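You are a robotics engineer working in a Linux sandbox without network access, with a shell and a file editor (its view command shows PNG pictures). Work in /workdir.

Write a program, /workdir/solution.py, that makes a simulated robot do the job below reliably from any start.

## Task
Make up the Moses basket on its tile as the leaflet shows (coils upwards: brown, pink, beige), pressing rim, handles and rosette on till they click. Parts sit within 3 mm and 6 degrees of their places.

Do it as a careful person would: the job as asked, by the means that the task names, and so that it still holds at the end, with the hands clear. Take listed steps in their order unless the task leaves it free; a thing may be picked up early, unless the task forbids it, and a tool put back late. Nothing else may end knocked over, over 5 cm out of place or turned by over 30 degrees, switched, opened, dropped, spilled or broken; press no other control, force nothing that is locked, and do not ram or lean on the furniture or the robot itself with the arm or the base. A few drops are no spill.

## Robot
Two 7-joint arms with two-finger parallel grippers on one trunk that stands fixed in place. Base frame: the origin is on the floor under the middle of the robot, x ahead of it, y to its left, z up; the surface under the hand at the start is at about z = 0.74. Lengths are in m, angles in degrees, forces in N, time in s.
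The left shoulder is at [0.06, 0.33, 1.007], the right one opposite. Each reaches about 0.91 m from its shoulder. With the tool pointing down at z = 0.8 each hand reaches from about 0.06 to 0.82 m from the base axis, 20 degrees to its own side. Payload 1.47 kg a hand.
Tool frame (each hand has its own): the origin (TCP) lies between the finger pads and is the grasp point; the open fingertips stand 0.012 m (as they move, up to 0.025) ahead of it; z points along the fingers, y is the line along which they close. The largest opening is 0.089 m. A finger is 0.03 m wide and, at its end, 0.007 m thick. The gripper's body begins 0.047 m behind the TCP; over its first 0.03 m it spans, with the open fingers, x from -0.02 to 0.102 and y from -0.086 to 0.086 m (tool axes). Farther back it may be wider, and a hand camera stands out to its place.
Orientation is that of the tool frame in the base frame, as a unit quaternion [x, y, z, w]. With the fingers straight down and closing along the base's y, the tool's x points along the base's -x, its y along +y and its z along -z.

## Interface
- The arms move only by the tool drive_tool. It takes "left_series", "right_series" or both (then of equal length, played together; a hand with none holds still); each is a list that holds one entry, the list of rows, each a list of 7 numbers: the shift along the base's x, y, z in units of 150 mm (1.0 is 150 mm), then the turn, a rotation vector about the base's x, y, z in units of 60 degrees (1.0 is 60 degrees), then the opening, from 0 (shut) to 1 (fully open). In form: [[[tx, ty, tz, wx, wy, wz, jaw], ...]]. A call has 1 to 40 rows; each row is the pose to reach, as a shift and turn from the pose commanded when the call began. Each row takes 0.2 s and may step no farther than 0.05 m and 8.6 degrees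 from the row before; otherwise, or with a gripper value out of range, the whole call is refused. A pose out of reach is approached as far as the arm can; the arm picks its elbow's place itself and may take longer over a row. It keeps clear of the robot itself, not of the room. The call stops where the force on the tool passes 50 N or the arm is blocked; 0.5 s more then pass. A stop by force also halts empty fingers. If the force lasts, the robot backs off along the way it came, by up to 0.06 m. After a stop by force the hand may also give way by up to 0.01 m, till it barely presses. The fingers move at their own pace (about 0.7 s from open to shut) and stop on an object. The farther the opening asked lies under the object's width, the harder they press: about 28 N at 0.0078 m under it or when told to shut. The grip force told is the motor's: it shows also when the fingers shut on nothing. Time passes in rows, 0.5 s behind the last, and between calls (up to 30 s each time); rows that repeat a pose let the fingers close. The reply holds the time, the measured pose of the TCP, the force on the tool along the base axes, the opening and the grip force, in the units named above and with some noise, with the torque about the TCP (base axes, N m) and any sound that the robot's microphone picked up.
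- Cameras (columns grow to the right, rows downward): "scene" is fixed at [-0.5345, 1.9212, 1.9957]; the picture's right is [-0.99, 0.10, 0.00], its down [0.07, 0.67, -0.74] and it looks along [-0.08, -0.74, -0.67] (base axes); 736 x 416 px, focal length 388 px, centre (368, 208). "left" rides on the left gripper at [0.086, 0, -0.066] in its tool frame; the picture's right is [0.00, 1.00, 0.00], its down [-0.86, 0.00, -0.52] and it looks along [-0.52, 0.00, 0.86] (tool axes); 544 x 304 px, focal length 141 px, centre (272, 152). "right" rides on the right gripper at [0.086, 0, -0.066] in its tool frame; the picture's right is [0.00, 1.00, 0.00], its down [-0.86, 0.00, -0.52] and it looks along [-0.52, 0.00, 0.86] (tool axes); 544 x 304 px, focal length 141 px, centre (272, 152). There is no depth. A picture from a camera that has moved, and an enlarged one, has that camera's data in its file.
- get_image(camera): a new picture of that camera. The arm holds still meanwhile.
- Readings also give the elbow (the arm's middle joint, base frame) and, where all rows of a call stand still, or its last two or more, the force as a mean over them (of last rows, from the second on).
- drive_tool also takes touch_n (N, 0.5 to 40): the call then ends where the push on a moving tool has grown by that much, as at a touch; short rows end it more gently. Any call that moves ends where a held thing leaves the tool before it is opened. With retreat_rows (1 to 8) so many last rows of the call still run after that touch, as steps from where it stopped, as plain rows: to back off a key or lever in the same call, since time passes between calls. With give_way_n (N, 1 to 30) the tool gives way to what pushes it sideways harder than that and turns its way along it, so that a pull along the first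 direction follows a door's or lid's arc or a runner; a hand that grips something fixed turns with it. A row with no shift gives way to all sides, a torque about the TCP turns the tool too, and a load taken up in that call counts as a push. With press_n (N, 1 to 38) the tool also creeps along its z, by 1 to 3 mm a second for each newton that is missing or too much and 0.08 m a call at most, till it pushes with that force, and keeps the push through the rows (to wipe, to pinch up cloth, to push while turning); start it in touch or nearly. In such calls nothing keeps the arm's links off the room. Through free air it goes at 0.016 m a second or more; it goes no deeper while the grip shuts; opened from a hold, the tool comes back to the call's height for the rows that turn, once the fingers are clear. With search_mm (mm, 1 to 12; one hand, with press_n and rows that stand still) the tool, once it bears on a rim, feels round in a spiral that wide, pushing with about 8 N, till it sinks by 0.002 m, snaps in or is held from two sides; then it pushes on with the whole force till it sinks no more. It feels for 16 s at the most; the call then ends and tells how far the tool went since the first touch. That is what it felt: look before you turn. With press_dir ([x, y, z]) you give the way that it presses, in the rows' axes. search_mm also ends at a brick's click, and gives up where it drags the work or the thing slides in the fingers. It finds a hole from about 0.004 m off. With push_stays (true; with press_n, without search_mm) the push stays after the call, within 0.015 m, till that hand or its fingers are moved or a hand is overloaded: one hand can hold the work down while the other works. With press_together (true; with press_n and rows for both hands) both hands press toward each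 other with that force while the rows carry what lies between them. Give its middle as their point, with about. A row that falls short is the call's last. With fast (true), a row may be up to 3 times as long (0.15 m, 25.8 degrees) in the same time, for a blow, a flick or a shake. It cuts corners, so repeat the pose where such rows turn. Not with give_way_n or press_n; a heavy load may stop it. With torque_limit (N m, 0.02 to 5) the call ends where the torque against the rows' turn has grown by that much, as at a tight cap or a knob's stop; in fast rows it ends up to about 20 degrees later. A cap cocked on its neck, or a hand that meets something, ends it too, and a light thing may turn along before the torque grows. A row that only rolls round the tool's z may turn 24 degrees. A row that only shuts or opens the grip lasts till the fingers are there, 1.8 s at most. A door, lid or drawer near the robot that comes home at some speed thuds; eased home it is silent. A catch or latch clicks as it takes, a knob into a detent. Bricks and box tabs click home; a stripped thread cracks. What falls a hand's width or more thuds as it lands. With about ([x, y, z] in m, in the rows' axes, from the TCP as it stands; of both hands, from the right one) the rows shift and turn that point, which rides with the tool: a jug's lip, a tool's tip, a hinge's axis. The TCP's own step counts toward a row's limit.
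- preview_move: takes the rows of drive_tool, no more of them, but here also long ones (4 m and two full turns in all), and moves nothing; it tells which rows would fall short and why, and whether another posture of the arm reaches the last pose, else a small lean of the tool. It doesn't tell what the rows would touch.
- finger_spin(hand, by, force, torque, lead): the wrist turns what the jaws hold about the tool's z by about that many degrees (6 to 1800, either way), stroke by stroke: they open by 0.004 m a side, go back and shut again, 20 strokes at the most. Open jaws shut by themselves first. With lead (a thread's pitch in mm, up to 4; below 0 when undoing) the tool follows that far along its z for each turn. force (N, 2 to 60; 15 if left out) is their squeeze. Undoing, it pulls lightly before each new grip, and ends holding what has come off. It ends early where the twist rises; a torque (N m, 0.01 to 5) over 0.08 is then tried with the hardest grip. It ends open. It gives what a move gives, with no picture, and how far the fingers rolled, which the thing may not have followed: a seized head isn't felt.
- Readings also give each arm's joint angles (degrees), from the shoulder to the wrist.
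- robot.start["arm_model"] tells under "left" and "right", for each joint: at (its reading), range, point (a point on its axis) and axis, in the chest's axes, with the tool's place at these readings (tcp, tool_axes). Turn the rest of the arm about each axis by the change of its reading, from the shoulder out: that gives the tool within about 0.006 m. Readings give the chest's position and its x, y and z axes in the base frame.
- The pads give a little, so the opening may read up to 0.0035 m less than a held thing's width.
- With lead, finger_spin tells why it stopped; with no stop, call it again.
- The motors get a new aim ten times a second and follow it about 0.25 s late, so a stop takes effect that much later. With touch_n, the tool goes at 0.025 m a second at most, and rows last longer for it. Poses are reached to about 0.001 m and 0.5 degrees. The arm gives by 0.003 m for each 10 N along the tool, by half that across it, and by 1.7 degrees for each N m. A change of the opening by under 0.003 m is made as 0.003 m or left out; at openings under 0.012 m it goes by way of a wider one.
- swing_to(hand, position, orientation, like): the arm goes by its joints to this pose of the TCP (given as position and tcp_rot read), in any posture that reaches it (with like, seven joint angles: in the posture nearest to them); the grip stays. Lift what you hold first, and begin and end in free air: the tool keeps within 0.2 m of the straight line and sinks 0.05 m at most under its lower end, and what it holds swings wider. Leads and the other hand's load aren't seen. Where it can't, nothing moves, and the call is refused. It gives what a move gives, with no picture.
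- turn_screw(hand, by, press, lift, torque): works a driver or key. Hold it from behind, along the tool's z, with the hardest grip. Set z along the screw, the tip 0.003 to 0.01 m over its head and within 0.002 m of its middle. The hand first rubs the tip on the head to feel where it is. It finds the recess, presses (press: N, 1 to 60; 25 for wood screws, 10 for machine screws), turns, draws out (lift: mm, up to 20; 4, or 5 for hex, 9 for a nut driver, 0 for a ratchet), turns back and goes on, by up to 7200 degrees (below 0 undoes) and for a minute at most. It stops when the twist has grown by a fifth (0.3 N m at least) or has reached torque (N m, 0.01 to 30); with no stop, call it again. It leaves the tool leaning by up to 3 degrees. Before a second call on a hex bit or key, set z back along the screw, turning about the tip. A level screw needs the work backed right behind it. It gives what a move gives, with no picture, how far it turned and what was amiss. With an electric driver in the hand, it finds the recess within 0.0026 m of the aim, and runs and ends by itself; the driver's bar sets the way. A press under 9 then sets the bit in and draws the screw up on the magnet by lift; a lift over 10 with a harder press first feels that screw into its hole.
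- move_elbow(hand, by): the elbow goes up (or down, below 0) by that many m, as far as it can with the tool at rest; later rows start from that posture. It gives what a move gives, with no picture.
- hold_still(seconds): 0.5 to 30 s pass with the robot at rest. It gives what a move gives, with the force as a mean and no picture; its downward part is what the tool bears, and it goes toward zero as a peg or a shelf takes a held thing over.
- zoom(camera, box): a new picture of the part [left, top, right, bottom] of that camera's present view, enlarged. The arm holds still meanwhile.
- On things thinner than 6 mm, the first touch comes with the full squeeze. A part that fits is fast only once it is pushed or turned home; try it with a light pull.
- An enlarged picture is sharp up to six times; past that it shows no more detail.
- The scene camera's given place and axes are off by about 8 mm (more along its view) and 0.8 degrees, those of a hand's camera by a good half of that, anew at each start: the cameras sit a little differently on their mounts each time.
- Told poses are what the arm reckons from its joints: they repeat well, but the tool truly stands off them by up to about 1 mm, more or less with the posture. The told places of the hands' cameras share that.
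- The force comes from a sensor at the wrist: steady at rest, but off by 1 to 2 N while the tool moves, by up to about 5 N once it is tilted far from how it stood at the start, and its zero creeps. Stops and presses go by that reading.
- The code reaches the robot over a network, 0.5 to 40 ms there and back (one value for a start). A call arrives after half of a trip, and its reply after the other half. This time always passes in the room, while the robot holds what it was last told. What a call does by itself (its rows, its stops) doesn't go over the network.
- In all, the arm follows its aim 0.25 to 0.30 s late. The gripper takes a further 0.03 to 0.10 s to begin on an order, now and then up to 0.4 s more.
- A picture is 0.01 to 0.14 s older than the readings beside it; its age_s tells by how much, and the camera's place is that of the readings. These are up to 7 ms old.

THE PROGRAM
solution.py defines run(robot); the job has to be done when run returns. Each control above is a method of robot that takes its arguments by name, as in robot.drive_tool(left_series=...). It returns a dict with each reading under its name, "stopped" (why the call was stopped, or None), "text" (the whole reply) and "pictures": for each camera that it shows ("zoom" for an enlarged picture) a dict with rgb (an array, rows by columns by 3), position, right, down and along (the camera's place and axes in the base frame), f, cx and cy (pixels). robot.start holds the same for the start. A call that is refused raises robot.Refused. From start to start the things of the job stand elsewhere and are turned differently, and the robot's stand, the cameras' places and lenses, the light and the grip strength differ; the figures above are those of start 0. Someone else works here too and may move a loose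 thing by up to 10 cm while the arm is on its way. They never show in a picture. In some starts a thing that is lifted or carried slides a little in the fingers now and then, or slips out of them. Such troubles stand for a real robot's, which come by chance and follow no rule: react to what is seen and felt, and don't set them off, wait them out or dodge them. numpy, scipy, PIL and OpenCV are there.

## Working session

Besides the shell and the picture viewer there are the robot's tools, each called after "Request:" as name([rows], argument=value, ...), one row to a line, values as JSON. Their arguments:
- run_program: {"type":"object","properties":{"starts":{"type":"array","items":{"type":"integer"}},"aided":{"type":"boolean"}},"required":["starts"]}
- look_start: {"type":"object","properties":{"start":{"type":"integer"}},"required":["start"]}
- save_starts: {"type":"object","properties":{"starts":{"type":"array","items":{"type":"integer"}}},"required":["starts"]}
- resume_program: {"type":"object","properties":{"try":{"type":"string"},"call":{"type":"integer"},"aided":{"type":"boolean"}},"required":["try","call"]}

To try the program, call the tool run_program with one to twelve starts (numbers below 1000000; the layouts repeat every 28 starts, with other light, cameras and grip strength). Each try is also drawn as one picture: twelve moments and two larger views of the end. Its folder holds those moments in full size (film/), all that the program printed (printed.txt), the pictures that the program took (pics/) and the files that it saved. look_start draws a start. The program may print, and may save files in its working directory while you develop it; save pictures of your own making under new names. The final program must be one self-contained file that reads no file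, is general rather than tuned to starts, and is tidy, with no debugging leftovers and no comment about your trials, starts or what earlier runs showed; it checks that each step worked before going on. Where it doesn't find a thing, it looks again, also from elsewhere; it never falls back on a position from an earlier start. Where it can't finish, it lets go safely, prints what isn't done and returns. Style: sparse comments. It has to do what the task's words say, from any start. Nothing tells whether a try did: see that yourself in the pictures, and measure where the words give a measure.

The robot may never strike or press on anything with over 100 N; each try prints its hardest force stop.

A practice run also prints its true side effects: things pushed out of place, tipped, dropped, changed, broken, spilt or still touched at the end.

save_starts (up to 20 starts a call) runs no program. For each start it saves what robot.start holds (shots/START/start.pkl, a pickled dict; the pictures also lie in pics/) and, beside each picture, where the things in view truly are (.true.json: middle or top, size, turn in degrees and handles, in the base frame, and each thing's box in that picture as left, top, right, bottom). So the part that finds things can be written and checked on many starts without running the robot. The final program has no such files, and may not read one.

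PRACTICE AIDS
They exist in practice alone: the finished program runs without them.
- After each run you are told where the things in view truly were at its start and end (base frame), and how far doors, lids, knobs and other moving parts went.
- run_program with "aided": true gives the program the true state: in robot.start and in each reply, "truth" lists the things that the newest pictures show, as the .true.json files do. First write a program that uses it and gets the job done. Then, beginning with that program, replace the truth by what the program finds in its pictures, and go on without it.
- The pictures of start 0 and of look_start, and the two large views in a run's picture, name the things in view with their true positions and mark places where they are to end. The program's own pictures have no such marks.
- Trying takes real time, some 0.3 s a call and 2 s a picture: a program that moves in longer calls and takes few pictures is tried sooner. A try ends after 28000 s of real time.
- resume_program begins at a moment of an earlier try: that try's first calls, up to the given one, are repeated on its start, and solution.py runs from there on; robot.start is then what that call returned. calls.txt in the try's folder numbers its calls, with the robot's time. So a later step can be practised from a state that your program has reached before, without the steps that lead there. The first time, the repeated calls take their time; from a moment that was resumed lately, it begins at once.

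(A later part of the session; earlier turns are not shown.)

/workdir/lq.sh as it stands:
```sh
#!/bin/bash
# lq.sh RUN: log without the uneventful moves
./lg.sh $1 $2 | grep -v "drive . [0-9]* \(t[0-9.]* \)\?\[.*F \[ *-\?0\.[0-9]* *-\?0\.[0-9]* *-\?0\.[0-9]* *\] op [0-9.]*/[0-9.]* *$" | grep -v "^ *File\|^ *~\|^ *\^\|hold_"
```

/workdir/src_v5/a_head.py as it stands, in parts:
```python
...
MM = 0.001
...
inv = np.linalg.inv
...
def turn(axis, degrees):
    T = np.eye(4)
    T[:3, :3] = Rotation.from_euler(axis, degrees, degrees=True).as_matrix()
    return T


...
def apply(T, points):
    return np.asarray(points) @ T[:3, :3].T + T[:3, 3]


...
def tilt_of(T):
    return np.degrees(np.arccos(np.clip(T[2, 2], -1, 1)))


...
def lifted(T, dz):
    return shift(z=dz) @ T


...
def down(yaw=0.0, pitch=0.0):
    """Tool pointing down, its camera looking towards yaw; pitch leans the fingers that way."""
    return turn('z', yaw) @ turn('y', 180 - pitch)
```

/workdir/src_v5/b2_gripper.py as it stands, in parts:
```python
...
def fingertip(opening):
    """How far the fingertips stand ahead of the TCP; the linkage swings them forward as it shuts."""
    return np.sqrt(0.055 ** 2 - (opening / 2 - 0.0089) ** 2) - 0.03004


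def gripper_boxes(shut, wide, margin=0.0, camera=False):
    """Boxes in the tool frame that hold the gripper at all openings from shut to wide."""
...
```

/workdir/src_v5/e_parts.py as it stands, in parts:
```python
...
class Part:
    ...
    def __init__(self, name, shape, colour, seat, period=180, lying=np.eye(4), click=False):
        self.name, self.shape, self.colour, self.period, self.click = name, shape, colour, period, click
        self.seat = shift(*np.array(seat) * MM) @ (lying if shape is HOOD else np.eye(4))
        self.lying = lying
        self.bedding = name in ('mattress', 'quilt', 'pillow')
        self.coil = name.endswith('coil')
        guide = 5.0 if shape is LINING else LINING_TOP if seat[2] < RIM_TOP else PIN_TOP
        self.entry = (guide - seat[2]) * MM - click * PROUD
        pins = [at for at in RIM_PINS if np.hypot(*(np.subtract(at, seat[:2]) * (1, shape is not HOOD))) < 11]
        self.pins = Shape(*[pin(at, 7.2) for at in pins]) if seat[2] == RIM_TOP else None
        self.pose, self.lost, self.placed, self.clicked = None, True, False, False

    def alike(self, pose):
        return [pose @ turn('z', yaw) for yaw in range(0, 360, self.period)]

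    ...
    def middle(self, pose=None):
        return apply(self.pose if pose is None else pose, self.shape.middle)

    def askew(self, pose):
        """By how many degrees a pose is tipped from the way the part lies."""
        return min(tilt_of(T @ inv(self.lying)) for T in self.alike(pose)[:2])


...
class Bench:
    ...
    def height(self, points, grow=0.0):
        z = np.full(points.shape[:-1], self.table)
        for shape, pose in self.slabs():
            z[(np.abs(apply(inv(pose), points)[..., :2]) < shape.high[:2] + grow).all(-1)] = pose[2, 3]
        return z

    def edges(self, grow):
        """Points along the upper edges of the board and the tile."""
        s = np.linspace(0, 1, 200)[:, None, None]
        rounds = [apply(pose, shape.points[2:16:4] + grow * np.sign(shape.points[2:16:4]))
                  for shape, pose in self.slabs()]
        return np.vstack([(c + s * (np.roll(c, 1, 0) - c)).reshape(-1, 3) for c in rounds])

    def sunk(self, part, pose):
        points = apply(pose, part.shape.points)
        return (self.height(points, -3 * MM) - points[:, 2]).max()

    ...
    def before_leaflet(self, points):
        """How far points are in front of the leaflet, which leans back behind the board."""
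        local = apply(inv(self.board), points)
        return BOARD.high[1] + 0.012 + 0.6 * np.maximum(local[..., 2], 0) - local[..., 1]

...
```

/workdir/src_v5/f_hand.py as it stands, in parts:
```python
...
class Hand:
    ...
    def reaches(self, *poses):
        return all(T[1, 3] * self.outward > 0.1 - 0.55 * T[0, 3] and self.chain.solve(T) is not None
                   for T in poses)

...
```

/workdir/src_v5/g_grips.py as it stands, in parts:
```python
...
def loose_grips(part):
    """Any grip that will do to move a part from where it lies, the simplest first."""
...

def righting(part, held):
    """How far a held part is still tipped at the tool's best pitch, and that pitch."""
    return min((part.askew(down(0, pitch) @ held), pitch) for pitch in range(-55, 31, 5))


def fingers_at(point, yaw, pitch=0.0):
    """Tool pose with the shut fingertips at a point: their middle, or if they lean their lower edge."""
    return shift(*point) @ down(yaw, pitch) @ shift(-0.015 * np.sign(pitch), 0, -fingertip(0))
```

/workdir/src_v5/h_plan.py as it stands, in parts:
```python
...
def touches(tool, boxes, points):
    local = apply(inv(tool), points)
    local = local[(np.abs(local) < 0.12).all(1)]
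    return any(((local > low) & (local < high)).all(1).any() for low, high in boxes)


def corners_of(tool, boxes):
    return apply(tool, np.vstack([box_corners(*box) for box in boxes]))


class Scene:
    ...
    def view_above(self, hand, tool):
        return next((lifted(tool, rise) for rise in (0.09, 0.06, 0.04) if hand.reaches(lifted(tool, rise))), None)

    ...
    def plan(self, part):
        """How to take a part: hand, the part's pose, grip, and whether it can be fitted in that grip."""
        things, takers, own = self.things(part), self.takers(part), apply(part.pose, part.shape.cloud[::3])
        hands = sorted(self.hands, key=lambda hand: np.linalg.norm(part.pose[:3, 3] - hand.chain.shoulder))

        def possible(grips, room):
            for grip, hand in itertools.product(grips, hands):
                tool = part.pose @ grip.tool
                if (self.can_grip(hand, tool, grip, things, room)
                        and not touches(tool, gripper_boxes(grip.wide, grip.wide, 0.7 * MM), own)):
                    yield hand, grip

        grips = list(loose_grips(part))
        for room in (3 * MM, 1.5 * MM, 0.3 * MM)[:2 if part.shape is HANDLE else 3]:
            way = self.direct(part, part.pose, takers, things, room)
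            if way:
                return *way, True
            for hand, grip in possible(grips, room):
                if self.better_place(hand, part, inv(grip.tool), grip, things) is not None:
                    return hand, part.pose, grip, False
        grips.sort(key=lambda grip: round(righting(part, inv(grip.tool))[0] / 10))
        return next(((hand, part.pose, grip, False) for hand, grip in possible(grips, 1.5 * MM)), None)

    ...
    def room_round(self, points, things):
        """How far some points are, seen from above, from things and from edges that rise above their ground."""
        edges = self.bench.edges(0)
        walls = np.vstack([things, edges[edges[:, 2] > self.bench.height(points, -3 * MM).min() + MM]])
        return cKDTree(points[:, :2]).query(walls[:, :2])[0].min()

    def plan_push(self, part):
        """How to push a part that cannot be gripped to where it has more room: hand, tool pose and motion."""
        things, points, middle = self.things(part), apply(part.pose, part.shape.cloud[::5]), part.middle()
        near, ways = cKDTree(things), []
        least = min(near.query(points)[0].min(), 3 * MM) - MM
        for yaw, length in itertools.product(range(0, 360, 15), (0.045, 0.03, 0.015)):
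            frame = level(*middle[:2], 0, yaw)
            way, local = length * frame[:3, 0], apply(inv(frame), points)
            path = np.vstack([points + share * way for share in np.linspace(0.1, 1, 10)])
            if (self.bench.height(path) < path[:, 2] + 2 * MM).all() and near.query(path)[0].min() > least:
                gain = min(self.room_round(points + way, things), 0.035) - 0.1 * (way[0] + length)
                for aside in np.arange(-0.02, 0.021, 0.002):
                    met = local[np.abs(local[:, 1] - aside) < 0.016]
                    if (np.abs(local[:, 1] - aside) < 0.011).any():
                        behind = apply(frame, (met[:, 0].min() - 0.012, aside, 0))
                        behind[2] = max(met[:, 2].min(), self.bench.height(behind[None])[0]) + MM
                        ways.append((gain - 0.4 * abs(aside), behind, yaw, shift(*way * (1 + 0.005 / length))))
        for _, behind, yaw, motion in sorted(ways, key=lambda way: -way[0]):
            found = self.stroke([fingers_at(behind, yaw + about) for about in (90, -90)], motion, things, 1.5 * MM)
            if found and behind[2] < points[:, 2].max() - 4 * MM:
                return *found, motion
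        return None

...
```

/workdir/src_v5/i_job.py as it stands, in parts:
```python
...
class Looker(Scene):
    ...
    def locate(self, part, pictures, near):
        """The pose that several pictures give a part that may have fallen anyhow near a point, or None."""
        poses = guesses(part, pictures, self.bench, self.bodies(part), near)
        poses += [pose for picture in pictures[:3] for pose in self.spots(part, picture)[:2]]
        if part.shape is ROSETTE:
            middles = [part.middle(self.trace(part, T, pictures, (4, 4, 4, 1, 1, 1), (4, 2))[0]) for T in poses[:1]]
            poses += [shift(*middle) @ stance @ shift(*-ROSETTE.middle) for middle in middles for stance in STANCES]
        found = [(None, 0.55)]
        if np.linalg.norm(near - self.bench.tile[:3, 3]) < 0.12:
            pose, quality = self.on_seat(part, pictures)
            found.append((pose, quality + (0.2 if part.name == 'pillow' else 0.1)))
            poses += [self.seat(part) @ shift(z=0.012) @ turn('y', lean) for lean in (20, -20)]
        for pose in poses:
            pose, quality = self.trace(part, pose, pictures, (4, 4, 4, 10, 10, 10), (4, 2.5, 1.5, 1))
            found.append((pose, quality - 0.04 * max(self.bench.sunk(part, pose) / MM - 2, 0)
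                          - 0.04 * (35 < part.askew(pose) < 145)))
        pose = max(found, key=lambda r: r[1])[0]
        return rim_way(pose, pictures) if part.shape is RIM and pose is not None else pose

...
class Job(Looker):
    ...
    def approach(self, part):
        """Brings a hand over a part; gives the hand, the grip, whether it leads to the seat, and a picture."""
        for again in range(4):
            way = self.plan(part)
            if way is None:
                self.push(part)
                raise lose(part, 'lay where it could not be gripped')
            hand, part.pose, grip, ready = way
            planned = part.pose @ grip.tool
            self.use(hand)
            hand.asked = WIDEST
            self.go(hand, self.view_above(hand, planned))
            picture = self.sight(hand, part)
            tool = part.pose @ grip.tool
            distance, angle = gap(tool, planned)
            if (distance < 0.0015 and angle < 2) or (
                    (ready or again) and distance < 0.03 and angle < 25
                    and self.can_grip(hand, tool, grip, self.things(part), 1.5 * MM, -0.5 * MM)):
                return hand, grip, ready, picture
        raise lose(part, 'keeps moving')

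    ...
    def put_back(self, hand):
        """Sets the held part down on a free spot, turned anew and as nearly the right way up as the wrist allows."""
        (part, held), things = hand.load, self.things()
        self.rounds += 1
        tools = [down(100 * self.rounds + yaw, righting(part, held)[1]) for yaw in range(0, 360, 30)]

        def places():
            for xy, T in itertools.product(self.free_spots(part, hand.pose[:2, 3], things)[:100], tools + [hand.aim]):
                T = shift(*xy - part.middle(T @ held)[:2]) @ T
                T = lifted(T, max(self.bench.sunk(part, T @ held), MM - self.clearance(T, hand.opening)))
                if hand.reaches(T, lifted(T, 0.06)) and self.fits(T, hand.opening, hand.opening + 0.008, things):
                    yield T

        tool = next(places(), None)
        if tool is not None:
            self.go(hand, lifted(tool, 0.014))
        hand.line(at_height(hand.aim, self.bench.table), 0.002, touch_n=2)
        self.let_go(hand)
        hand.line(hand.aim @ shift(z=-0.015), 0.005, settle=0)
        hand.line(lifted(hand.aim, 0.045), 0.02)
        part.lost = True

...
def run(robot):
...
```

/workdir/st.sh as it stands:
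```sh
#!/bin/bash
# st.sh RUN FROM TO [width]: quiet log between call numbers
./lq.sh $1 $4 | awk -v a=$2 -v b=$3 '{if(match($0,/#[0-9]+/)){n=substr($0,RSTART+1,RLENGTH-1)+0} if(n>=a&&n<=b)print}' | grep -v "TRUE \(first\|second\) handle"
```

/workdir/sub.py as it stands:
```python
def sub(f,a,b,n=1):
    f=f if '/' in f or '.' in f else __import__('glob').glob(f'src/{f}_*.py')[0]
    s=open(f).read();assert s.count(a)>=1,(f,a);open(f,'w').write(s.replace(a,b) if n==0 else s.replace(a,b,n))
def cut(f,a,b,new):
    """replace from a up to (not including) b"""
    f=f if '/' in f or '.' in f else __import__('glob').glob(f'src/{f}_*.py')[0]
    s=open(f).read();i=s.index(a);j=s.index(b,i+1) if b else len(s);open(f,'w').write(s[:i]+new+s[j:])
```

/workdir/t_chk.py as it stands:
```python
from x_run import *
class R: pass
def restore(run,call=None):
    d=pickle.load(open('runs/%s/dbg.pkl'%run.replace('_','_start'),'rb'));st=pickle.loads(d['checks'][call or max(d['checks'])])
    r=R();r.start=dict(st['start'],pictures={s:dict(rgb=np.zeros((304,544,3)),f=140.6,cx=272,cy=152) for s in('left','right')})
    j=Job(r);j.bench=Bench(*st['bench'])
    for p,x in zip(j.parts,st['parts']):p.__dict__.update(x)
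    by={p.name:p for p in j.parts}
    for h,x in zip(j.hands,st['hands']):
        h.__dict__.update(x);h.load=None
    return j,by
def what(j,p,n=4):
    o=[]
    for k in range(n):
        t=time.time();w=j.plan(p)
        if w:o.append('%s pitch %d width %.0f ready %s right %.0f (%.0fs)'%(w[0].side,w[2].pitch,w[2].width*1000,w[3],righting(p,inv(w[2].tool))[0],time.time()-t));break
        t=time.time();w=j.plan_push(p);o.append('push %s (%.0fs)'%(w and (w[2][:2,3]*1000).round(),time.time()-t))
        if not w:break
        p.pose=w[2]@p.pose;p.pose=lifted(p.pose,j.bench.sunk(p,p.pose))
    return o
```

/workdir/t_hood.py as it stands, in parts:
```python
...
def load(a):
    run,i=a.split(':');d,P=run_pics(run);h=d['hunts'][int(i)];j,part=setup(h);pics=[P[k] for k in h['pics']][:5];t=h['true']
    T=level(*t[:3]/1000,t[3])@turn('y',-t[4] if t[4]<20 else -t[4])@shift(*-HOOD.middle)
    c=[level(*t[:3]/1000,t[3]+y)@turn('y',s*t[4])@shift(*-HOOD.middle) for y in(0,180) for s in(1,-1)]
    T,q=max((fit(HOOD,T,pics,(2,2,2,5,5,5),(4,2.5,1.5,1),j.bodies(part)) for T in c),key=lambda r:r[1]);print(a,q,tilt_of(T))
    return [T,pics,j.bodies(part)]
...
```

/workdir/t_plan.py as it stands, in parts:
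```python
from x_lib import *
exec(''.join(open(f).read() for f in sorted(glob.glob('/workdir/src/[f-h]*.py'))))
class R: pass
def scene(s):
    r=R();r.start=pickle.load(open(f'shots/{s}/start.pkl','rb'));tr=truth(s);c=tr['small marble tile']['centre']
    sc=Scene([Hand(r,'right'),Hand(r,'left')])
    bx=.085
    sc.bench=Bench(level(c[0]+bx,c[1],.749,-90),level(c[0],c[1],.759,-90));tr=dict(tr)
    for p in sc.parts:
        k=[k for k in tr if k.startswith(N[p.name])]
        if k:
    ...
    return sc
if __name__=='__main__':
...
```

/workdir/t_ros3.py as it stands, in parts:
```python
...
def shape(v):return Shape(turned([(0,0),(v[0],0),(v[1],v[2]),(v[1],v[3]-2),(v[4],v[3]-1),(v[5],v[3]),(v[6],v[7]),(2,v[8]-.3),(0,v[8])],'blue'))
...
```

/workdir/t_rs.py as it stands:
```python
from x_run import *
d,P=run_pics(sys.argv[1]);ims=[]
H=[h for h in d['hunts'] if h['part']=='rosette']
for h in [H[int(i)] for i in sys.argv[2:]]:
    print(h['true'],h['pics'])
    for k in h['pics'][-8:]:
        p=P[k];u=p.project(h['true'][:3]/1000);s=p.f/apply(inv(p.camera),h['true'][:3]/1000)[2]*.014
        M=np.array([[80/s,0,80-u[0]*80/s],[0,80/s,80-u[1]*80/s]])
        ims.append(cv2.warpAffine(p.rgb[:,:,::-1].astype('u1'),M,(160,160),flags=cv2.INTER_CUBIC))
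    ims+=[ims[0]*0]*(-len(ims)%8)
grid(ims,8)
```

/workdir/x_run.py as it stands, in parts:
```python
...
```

```bash
cd /workdir && grep "DROP\|TROUBLE\|HUNT\| plan .*handle\|put_back\|lay_down\|push\|NOTE s[eh].*handle\|press_home" runs/033_start21/log.txt | sed -n '/DROP hood/,$p' | head -24 | cut -c1-170; cat t_why.py | head -30
```

```text
  NOTE DROP hood (641.7 -292.2 787.2 y-66.9 t3.4)
  NOTE TROUBLE the hood slipped out
  HUNT hood (654.7 -314.5 748.6 y-61.3 t3.6) [ 649.38 -304.64  764.27] true [ 650. -305.  765.  -61.    4.]
   plan first handle (506.4 -277.7 754.0 y47.0 t98.0) ('right', 'pitch', 0.0, 'width 28.2', True)
  NOTE DROP first handle (566.3 -25.3 845.3 y-85.3 t2.9)
  NOTE TROUBLE the first handle slipped out
  HUNT first handle False False true [531. -21. 800.  93.  71.]
  HUNT first handle False False true [531. -21. 800.  93.  71.]
  HUNT first handle False False true [531. -21. 800.  93.  71.]
  NOTE TROUBLE the first handle was not found
  HUNT first handle False False true [531. -21. 800.  93.  71.]
  HUNT first handle (410.0 1.1 745.5 y-47.7 t98.1) [399.92  -8.08 743.57] true [531. -21. 800.  93.  71.]
   plan first handle (410.0 1.1 745.5 y-47.7 t98.1) ('left', 'pitch', 0.0, 'width 28.2', True)
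  NOTE seated first handle [-0.46  0.07  0.  ] [-0.    0.   -0.23] 0.8072289156626506 0.80625 | true [ -9.  -46.1 -12.4] y3 t71
  HUNT second handle False False true [399.  -8. 743. -48.  97.]
  NOTE TROUBLE the second handle was not found
  HUNT second handle False False true [399.  -8. 743. -48.  97.]
  HUNT second handle False False true [399.  -8. 743. -48.  97.]
  NOTE TROUBLE the second handle was not found
  HUNT second handle False False true [399.  -8. 743. -48.  97.]
  HUNT second handle False False true [399.  -8. 743. -48.  97.]
  NOTE TROUBLE the second handle was not found
  HUNT second handle False False true [399.  -8. 743. -48.  97.]
  NOTE TROUBLE the second handle was not found
from t_plan import *
from collections import Counter
for a in sys.argv[1:]:
    s,k=map(int,a.split(':'));sc=scene(s)
    for p in sc.parts[:k]:p.pose=sc.seat(p);p.placed=True
    p=sc.parts[k];things=sc.things(p);own=apply(p.pose,p.shape.cloud[::3]);c=Counter()
    print(a,p.name,(p.middle()*1000).round(),'axes x',p.pose[:3,0],'z',p.pose[:3,2],'board',sc.bench.board[:2,3])
    for g in loose_grips(p):
        tool=p.pose@g.tool;boxes=gripper_boxes(g.width,g.wide,.4*MM,True);co=corners_of(tool,boxes)
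        why=[n for n,bad in (('floor',not (co[:,2]>sc.bench.height(co,1.5*MM)).all()),('leaflet',sc.bench.before_leaflet(co).min()<=6*MM),('edges',touches(tool,boxes,sc.bench.edges(1.5*MM))),('things',touches(tool,gripper_boxes(g.width,g.wide,1.5*MM,True),things)),('reach',not any(h.reaches(tool) and sc.view_above(h,tool) is not None for h in sc.hands)),('own',touches(tool,gripper_boxes(g.wide,g.wide,.7*MM),own))) if bad]
        c[(round(g.width*1000),g.pitch,*why)]+=1
    print(sorted(c.items()))
    if k>8:
      for g in loose_grips(p):
        if g.width<.01:
            tool=p.pose@g.tool;boxes=gripper_boxes(g.width,g.wide,.4*MM,True);co=corners_of(tool,boxes[:2]);o=apply(inv(tool),own)
            print((inv(p.pose)@tool)[:3,3]*1000,'maxx %.1f'%(co[:,0].max()*1000),'own',touches(tool,gripper_boxes(g.wide,g.wide,.7*MM),own),touches(tool,gripper_boxes(g.wide,g.wide,0),own),'reach',[h.reaches(tool) for h in sc.hands])
```

```bash
cd /workdir && cat >> t_chk.py <<'E'
def why(j,p):
    from collections import Counter
    things=j.things(p);own=apply(p.pose,p.shape.cloud[::3]);c=Counter()
    for g in loose_grips(p):
        tool=p.pose@g.tool;boxes=gripper_boxes(g.width,g.wide,.4*MM,True);co=corners_of(tool,boxes)
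        w=[n for n,bad in (('floor',not (co[:,2]>j.bench.height(co,1.5*MM)).all()),('leaflet',j.bench.before_leaflet(co).min()<=6*MM),('edges',touches(tool,boxes,j.bench.edges(1.5*MM))),('things',touches(tool,gripper_boxes(g.width,g.wide,1.5*MM,True),things)),('reach',not any(h.reaches(tool) and j.view_above(h,tool) is not None for h in j.hands)),('own',touches(tool,gripper_boxes(g.wide,g.wide,.7*MM),own))) if bad]
        c[(round(g.width*1000),*w)]+=1
    return sorted(c.items())
E
cat > /tmp/a.py <<'E'
import sys;sys.path.insert(0,'/workdir')
from t_chk import *
for run,calls in(('033_24',(583,664,691)),('033_6',(887,))):
  for c in calls:
    d=pickle.load(open('runs/%s/dbg.pkl'%run.replace('_','_start'),'rb'));h=[h for h in d['hunts'] if h['pics'] and h['pics'][-1]<=c and h['part']=='second handle']
    j,K=restore(run,max(k for k in d['checks'] if k<=c));p=K['second handle']
    if h:p.pose=h[-1]['found']
    print(run,c,(p.middle()*1000).round(1),'low',apply(p.pose,p.shape.points)[:,2].min()*1000,'table',j.bench.table*1000,why(j,p))
E
python /tmp/a.py
```

```text
033_24 583 [ 477.8 -492.   751.4] low 741.0866318128902 table 740.965426063182 [((8,), 10), ((8, 'floor', 'edges', 'own'), 14), ((8, 'own'), 4), ((28, 'floor'), 28)]
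033_24 664 [ 436.2 -475.9  743.5] low 739.9218409366442 table 740.965426063182 [((8, 'floor', 'own'), 28), ((28, 'floor'), 28)]
033_24 691 [ 411.1 -472.2  743.6] low 740.0760462979155 table 740.965426063182 [((8, 'floor', 'own'), 28), ((28, 'floor'), 28)]
033_6 887 [374.8  10.  743.1] low 739.5431718922829 table 740.1526122453869 [((8, 'floor', 'own'), 14), ((8, 'own'), 14), ((28, 'floor'), 28)]
```

```bash
cd /workdir && sed -i "s/h\['part'\]=='rosette'/h['part'].endswith(sys.argv[2])/; s/sys.argv\[2:\]/sys.argv[3:]/; s/\*\.014/*float(__import__('os').environ.get('R',.014))/" t_rs.py && sed -i 's/80\/s/120\/s/g; s/80-u/120-u/g; s/(160,160)/(240,240)/; s/\[-8:\]/[-5:]/; s/%8/%5/; s/ims,8/ims,5/' t_rs.py && R=.05 python t_rs.py 033_21 handle 0 2
```

```text
[531. -21. 800.  93.  71.] [555, 557, 559, 561, 563]
[531. -21. 800.  93.  71.] [626, 628, 630, 632, 634]
```

View /workdir/pics/t.png

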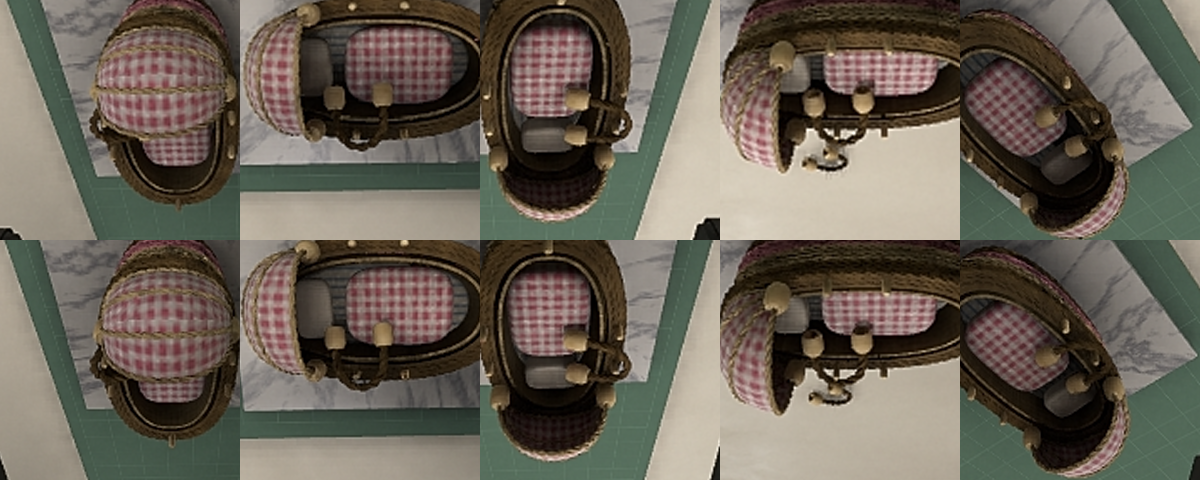

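```bash
cd /workdir && sed -n '/DROP rosette/,$p' runs/033_start7/log.txt | grep "HUNT\| plan \|push" | sed 's/ *plan rosette//; s/ *HUNT rosette/H/' | cut -c1-110 | sed -n '12,50p'; ./st.sh 033_7 875 892 170; R=.014 python t_rs.py 033_7 rosette 0 1 3 4
```

```text
 (594.4 208.3 753.7 y-97.4 t80.8) ('right', 'pitch', 22, 'width 12.0', False)
H (594.0 198.8 753.4 y-122.0 t77.7) [590.82 203.41 754.63] true [591. 204. 755.  35.  85.]
 (594.0 198.8 753.4 y-122.0 t77.7) ('left', 'pitch', 22, 'width 12.0', False)
 (593.8 199.0 752.7 y-117.2 t76.0) None
  push rosette #961
H (594.1 198.8 753.6 y-126.1 t78.5) [590.8  203.33 754.8 ] true [591. 204. 755.  35.  85.]
 (594.1 198.8 753.6 y-126.1 t78.5) ('left', 'pitch', 22, 'width 12.0', False)
H (583.9 179.2 753.6 y-97.9 t80.5) [589.47 178.35 754.52] true [590. 179. 755.  82.  85.]
 (583.9 179.2 753.6 y-97.9 t80.5) ('left', 'pitch', 22, 'width 12.0', False)
H (585.0 197.9 759.8 y66.0 t178.2) [585.09 198.11 754.03] true [585. 198. 755. -51. 180.]
 (585.0 197.9 759.8 y66.0 t178.2) ('left', 'pitch', 30, 'width 12.0', False)
H (567.4 188.5 753.8 y-61.5 t86.5) [562.39 185.65 754.17] true [563. 186. 755. -60.  90.]
 (567.4 188.5 753.8 y-61.5 t86.5) None
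  push rosette #1105
H (559.5 187.1 758.5 y-31.4 t134.5) [555.81 185.23 754.49] true [ 556.  186.  755. -165.  134.]
 (559.5 187.1 758.5 y-31.4 t134.5) ('left', 'pitch', 30, 'width 12.0', False)
 (559.0 187.0 758.3 y-29.0 t134.0) ('left', 'pitch', 30, 'width 12.0', False)
H (555.2 194.7 753.5 y-72.0 t78.9) [549.89 192.82 754.62] true [551. 193. 755. 125.  85.]
 (555.2 194.7 753.5 y-72.0 t78.9) ('left', 'pitch', 22, 'width 12.0', False)
 (554.4 194.8 753.4 y-69.0 t77.7) ('left', 'pitch', 22, 'width 12.0', False)
H (565.1 183.3 753.9 y-143.7 t86.4) [562.4  188.33 754.3 ] true [ 563.  189.  755. -153.   90.]
 (565.1 183.3 753.9 y-143.7 t86.4) ('left', 'pitch', 30, 'width 12.0', False)
 (564.9 184.0 753.1 y-135.8 t82.6) None
  push rosette #1220
H (565.1 183.4 753.8 y-143.1 t85.8) [562.45 188.45 754.27] true [ 563.  189.  755. -153.   90.]
 (565.1 183.4 753.8 y-143.1 t85.8) None
  push rosette #1241
H (543.4 180.8 753.8 y-104.3 t87.9) [543.42 186.52 754.  ] true [544. 187. 755.   2.  90.]
 (543.4 180.8 753.8 y-104.3 t87.9) ('left', 'pitch', 30, 'width 12.0', False)
 (543.8 181.3 753.4 y-106.3 t86.7) ('left', 'pitch', 30, 'width 12.0', False)
H (544.9 176.1 754.2 y-51.2 t89.1) [549.3  179.77 754.3 ] true [550. 180. 755. -54.  90.]
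 (544.9 176.1 754.2 y-51.2 t89.1) ('left', 'pitch', 30, 'width 12.0', False)
 (545.0 177.1 753.7 y-57.0 t89.8) None
  push rosette #1312
H (544.7 176.5 753.7 y-54.4 t87.5) [549.23 180.   754.  ] true [550. 180. 755. -54.  90.]
 (544.7 176.5 753.7 y-54.4 t87.5) ('left', 'pitch', 30, 'width 12.0', False)
 (544.9 177.2 753.1 y-59.3 t86.0) ('left', 'pitch', 30, 'width 12.0', False)
H (563.9 160.3 753.5 y-99.0 t82.1) [569.54 159.34 754.25] true [570. 160. 755.  90.  85.]
 (563.9 160.3 753.5 y-99.0 t82.1) ('left', 'pitch', 30, 'width 12.0', False)
 #880 1681.3s drive l 13 t2 [605.7 201.6 778.6] F [ 0.3 -0.1 -0.1] op 23.5/0.0 TOUCH@7 
 NOTE reach -0.4 left 2.4
 fit643 gauge (606.6 203.6 755.3 y-47.2 t86.4) d [-0.76 0.3 -1.75] [-0.8 -0.28 0.39] q 0.99
 fit644 gauge (606.7 203.6 755.4 y-42.5 t86.9) d [-0.02 0.04 -0.05] [0.06 0.54 0.02] q 0.99
 held off by [-1.87 -0.11 0.03] [ 0.11 0.07 -1.05]
== step rosette #886
 lay_down left #886
 fit645 gauge (606.3 203.5 784.6 y-43.1 t86.8) d [-0.04 -0.01 0.01] [ 0.08 0.45 -0.01] q 0.89
 fit646 gauge (606.3 203.4 784.8 y-22.2 t88.6) d [-0.18 0. 0.04] [ 0.17 1.8 -0.01] q 0.90
 held off by [-1.68 -0.11 -0.07] [ 0.13 -0.38 -0.97]
 put_back left #887
 #889 1695.8s drive l 28 t2 [581.2 215.3 776.3] F [ 0.3 -0.7 0.5] op 11.5/15.5 TOUCH@9 
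 TRUE ribbon rosette [ 589. 209. 755. -110. 85.]
 hunt rosette [599.76 200.21 772.37] #892
 fit647 trace (588.7 204.0 753.0 y44.3 t60.9) d [0.2 0.21 0.18] [-0.19 -0.13 -0.05] q 0.74
 fit648 trace (588.9 204.1 752.8 y52.6 t57.4) d [0.51 0.05 0.21] [-1.26 -4.4 3.28] q 0.47
 fit649 trace (594.7 207.9 754.4 y-102.5 t92.3) d [ 0.86 -0.46 -0.02] [ 0.52 -10.17 3.22] q 0.62
 fit650 trace (588.0 214.4 753.9 y25.1 t77.7) d [-0.51 0.95 0.41] [ 2.07 12.32 -4.79] q 0.49
 fit651 trace (594.7 207.9 754.7 y89.5 t94.6) d [ 1.15 1.29 -0.39] [ 12.3 -15.1 4.79] q 0.62
 fit652 trace (590.6 211.5 750.0 y48.2 t29.4) d [-0.36 -0.45 -0.79] [-6.35 4.12 4.79] q 0.48
 fit653 trace (587.9 210.3 748.2 y-71.3 t12.4) d [ 0.81 1.31 -1.26] [ 10.96 -10.23 -1.52] q 0.44
 fit654 trace (589.9 209.6 748.4 y0.9 t13.5) d [ 0.45 -0.12 -1.28] [ 3.8 -12.91 -0.67] q 0.54
 fit655 trace (589.9 209.2 748.5 y-6.9 t11.7) d [-0.27 0.51 -1.17] [ 2.92 -11.38 1.4 ] q 0.52
 fit656 trace (589.9 209.6 748.4 y-1.2 t13.8) d [ 1.76 1.43 -1.26] [ 5.01 -12.82 1.39] q 0.53
 fit657 trace (589.7 209.8 748.2 y-2.1 t12.1) d [ 0.86 0.77 -1.85] [ 5.53 -10.77 -1.59] q 0.52
 fit658 trace (589.0 209.2 759.9 y2.6 t179.4) d [ 0.14 -0.19 1.63] [-0.23 -0.56 -2.63] q 0.46
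 fit659 trace (583.9 210.0 754.7 y109.7 t92.6) d [0.87 0.96 0.75] [10.66 4.22 4.58] q 0.61
 fit660 trace (583.8 207.3 755.6 y-156.4 t96.6) d [0.01 1.01 0.46] [0.81 8.55 0.68] q 0.43
 fit661 trace (587.5 203.6 754.7 y26.0 t81.3) d [ 0.93 -1.56 0.39] [-11.61 -7.56 -7.75] q 0.47
 fit662 trace (589.0 203.3 755.0 y44.0 t89.1) d [ 0.55 -0.2 0. ] [ 2.65 1.12 -0.92] q 0.44
 fit663 trace (590.2 203.8 755.4 y-79.9 t95.3) d [0.19 1.39 0.54] [13.25 7.16 0.98] q 0.44
 fit664 trace (594.7 207.8 754.4 y48.1 t91.8) d [ 1.18 -1.85 0.07] [-17.45 3.29 -3.18] q 0.61
 fit665 trace (594.7 208.0 754.6 y-11.2 t93.6) d [ 0.95 1.06 -0.15] [10.76 5.58 0.18] q 0.62
 fit666 trace (593.7 211.0 753.8 y-133.5 t75.7) d [1.79 0.73 0.5 ] [ 13.46 -13.26 6.32] q 0.44
 fit667 trace (591.0 213.7 755.1 y-164.2 t84.4) d [ 0.49 -0.47 0.58] [-4.86 -3.85 -6.08] q 0.44
 fit668 trace (588.3 214.4 754.1 y-66.4 t78.6) d [ 1.48 -0.51 0.28] [-5.28 -9.25 4.38] q 0.47
 fit669 trace (587.0 214.1 753.6 y-73.8 t79.0) d [1.93 0.91 0.32] [11.57 -8.98 -1.73] q 0.43
 fit670 trace (584.0 210.5 754.4 y-5.7 t85.9) d [ 1.16 -1.16 0.75] [-12.65 -1.97 1.51] q 0.60
 fit671 trace (594.6 208.8 754.9 y64.3 t96.5) d [ 0.71 -0.2 -0.5 ] [ 0.59 0.36 -0.06] q 0.99
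 fit672 trace (594.7 208.3 754.9 y63.9 t96.6) d [ 0.6 0.26 -0.59] [ 5.59 2.03 -3.94] q 0.86
 fit673 trace (594.4 208.3 753.7 y-2.9 t80.8) d [ 0.77 0.19 -0.25] [-1.94 -3.66 -3.24] q 0.92
 fit674 trace (588.1 203.9 753.6 y18.1 t76.4) d [ 0.18 -0.99 0.55] [-10.46 -0.05 8.67] q 0.73
 fit675 trace (583.7 209.7 755.5 y-109.4 t100.5) d [-0.93 -0.39 0.34] [-1.47 6.54 -3.52] q 0.84
 fit676 trace (588.5 203.8 756.3 y-40.4 t107.5) d [-0.76 -0.53 0.51] [-1.02 12.84 1.86] q 0.74
 fit677 trace (589.0 209.1 748.2 y11.5 t0.0) d [ 0.07 0.93 -0.22] [ 3.87 -0.25 -1.44] q 0.73
 fit678 trace (588.9 209.8 748.3 y-5.4 t5.0) d [ 0.21 -0.26 -1.37] [ 4.95 0.73 -5.42] q 0.76
 fit679 trace (588.9 209.8 748.3 y-7.3 t5.3) d [-0.35 1.12 -1.37] [ 5.21 0.83 -1.39] q 0.75
 fit680 trace (588.8 209.8 748.2 y9.8 t5.2) d [-0.13 1.02 -1.45] [5.17 0.14 3.82] q 0.73
 fit681 trace (588.9 209.8 748.3 y-5.2 t5.3) d [ 0.02 0.71 -0.2 ] [ 5.25 0.82 -5.21] q 0.76
 fit682 trace (589.2 209.6 760.1 y-7.4 t177.0) d [ 0.37 -0.54 -0.18] [-2.92 -0.86 7.34] q 0.77
 fit683 trace (583.7 209.6 754.2 y52.9 t85.5) d [-0.18 0.56 0.61] [ 5.93 -2.88 7.08] q 0.84
 fit684 trace (583.6 208.3 753.6 y37.6 t81.5) d [0.48 1.98 0.74] [19.85 -7.21 2.56] q 0.67
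 fit685 trace (587.7 204.0 753.9 y46.0 t81.8) d [ 0.15 -1.52 0.72] [-13.79 -6.69 -3.08] q 0.68
 fit686 trace (588.2 203.9 753.8 y79.7 t77.6) d [0.25 0.71 0.54] [ 8.83 -10.33 -1.43] q 0.73
 fit687 trace (589.8 204.0 753.3 y96.4 t76.8) d [0.76 1.74 0.89] [ 19.58 -10.98 -3.51] q 0.54
 fit688 trace (594.5 208.1 753.9 y-158.2 t84.8) d [ 0.15 -1.95 0.41] [-19.73 -2.63 4.47] q 0.91
 fit689 trace (594.5 208.4 753.8 y157.8 t82.0) d [0.26 0.68 0.13] [ 6.97 -5.87 -2.78] q 0.91
 fit690 trace (594.6 209.7 753.9 y123.6 t87.1) d [0.16 2.33 0.47] [25.17 0.29 -6.19] q 0.74
 fit691 trace (590.6 214.7 754.6 y42.1 t94.4) d [-0.61 -1.32 0.07] [-14.26 6.75 2.48] q 0.71
 fit692 trace (589.0 214.4 754.2 y-74.9 t74.0) d [-0.16 0.15 0.41] [ -0.75 -14.01 4.22] q 0.72
 fit693 trace (587.8 214.5 753.5 y-41.0 t78.3) d [0.49 1.78 0.47] [ 16.12 -10.84 6.26] q 0.55
 fit694 trace (583.9 210.5 754.5 y67.1 t89.6) d [-0.47 -1.3 0.74] [-14.06 1.99 3.26] q 0.81
 HUNT rosette (594.4 208.3 753.7 y-97.4 t80.8) [588.8 209.07 754.64] true [ 589. 209. 755. -110. 85.]
[608. 226. 755. -74.  90.] [740, 742, 744, 746, 750, 754, 756, 758, 760]
[614. 204. 755.  37. 180.] [784, 786, 788, 790, 792, 796, 798, 800, 802]
[607. 199. 755.  -1.  90.] [855, 857, 859, 861, 863, 867, 869, 871, 873]
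[ 589.  209.  755. -110.   85.] [895, 897, 899, 901, 903, 907, 909, 911, 913]
```

View /workdir/pics/t.png

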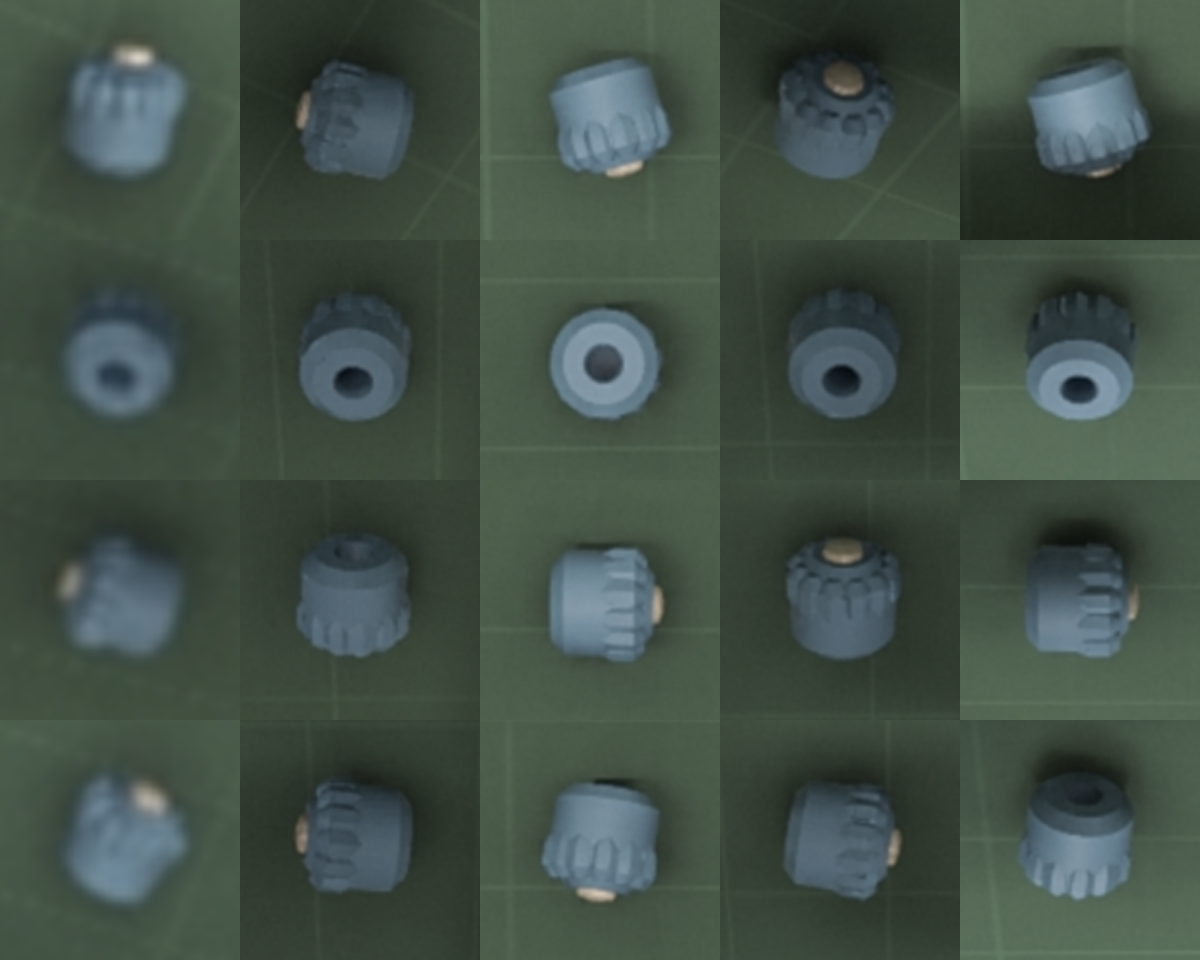

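```bash
cd /workdir && python - <<'E'
from sub import *
cut('g','def righting(part, held):','def fingers_at','''def righting(part, held, width):
    """The tool's best pitch to set a held part down, after a measure in degrees of how it would tip and fall."""
    lying = apply(held, part.shape.points)

    def fault(pitch):
        tool = down(0, pitch)
        fall = (lying @ tool[2, :3]).min() + 0.015 * abs(tool[2, 0]) - fingertip(width) * tool[2, 2]
        return part.askew(tool @ held) + 8 * max(fall / MM - 1, 0)

    return min((fault(pitch), pitch) for pitch in range(-65, 31, 5))


''')
sub('g',"The tool's best pitch to set a held part down, after a measure in degrees of how it would tip and fall.","How badly a held part would tip and fall if set down at the tool's best pitch, and that pitch.")
sub('e',"return min(tilt_of(T @ inv(self.lying)) for T in self.alike(pose)[:2])","return min(tilt_of(T @ self.lying.T) for T in (pose, pose @ self.about))")
sub('e',"        self.lying = lying\n","        self.lying, self.about = lying, turn('z', period)\n")
sub('h',"righting(part, inv(grip.tool))[0] / 10","righting(part, inv(grip.tool), grip.width)[0] / 10")
sub('i',"        tools = [down(100 * self.rounds + yaw, righting(part, held)[1]) for yaw in range(0, 360, 30)]","        pitch = righting(part, held, hand.opening)[1]\n        tools = [down(100 * self.rounds + yaw, pitch + less) for less in (0, -5 * np.sign(pitch)) for yaw in range(0, 360, 30)]")
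sub('t_chk.py',"righting(p,inv(w[2].tool))[0]","righting(p,inv(w[2].tool),w[2].width)[0]")
sub('i',"""        for again in range(4):
            way = self.plan(part)
""","""        for again in range(4):
            part.pose = lifted(part.pose, max(self.bench.sunk(part, part.pose), 0))
            way = self.plan(part)
""")
sub('h',"                gain = min(self.room_round(points + way, things), 0.035) - 0.1 * (way[0] + length)\n",
"                gain = (min(self.room_round(points + way, things), 0.035) - 0.1 * length\n                        - 0.2 * max(np.linalg.norm(middle + way - self.bench.tile[:3, 3]), 0.15))\n")
sub('i',"""        found = [(None, 0.55)]
""","""        poses = [pose for pose in poses if np.linalg.norm(part.middle(pose) - near) < 0.2]
        found = [(None, 0.55)]
""")
sub('i',"""            found.append((pose, quality - 0.04 * max(self.bench.sunk(part, pose) / MM - 2, 0)
                          - 0.04 * (35 < part.askew(pose) < 145)))
""","""            if self.bench.before_leaflet(part.middle(pose)) > 0.01:
                found.append((pose, quality - 0.04 * max(self.bench.sunk(part, pose) / MM - 2, 0)
                              - 0.04 * (35 < part.askew(pose) < 145)))
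""")
E
grep -h "NOTE short" runs/029_*/log.txt runs/03[13]_*/log.txt | grep "of 5\.8" | sed 's/.*short \([-0-9.]*\) .*true \[ *[-0-9.]* *[-0-9.]* *\([-0-9.]*\) *\].*t\([0-9]*\)/\1:\2t\3/' | sort -n | tr '\n' ' '; echo; for f in runs/03[13]_*/log.txt; do grep -c "NOTE short.*of 5\.8" $f; done | tr '\n' ' '
```

```text
-0.3:1.t0 -0.1:1.t0 -0.1:1.t0 0.0:1.t0 0.1:1.t0 0.1:1.t0 0.1:1.t0 0.1:1.t0 0.1:1.t0 0.1:1.t0 0.1:1.t0 0.1:1.t0 0.2:1.t0 0.2:2.t1 0.2:2.t1 0.3:1.t0 0.3:1.t0 0.3:1.t1 0.3:1.t1 0.3:2.t1 0.4:1.t0 0.4:1.t1 0.7:1.t0 1.0:1.t0 1.0:1.t0 1.3:1.t0 1.3:1.t0 1.3:1.t1 1.5:1.t0 1.9:2.t3 2.4:3.t3 2.4:4.t0 2.8:4.t4 3.3:4.t4 3.4:4.t6 3.5:4.t4 3.6:4.t0 3.6:5.t1 4.0:4.t4 4.1:5.t6 4.2:4.t3 4.2:4.t4 4.2:5.t1 4.3:5.t0 4.5:5.t3 4.7:6.t1 4.8:5.t1 4.9:5.t6 5.2:4.t4 5.5:5.t2 5.8:6.t1 5.8:6.t2 6.6:7.t1 6.6:7.t1 6.7:6.t3 6.9:8.t2 7.4:6.t2 7.4:7.t1 
2 1 6 1 10 1 1 1 1 1 1 1 1 1 6 1 2 1 1 0 1 1 1 1 
```

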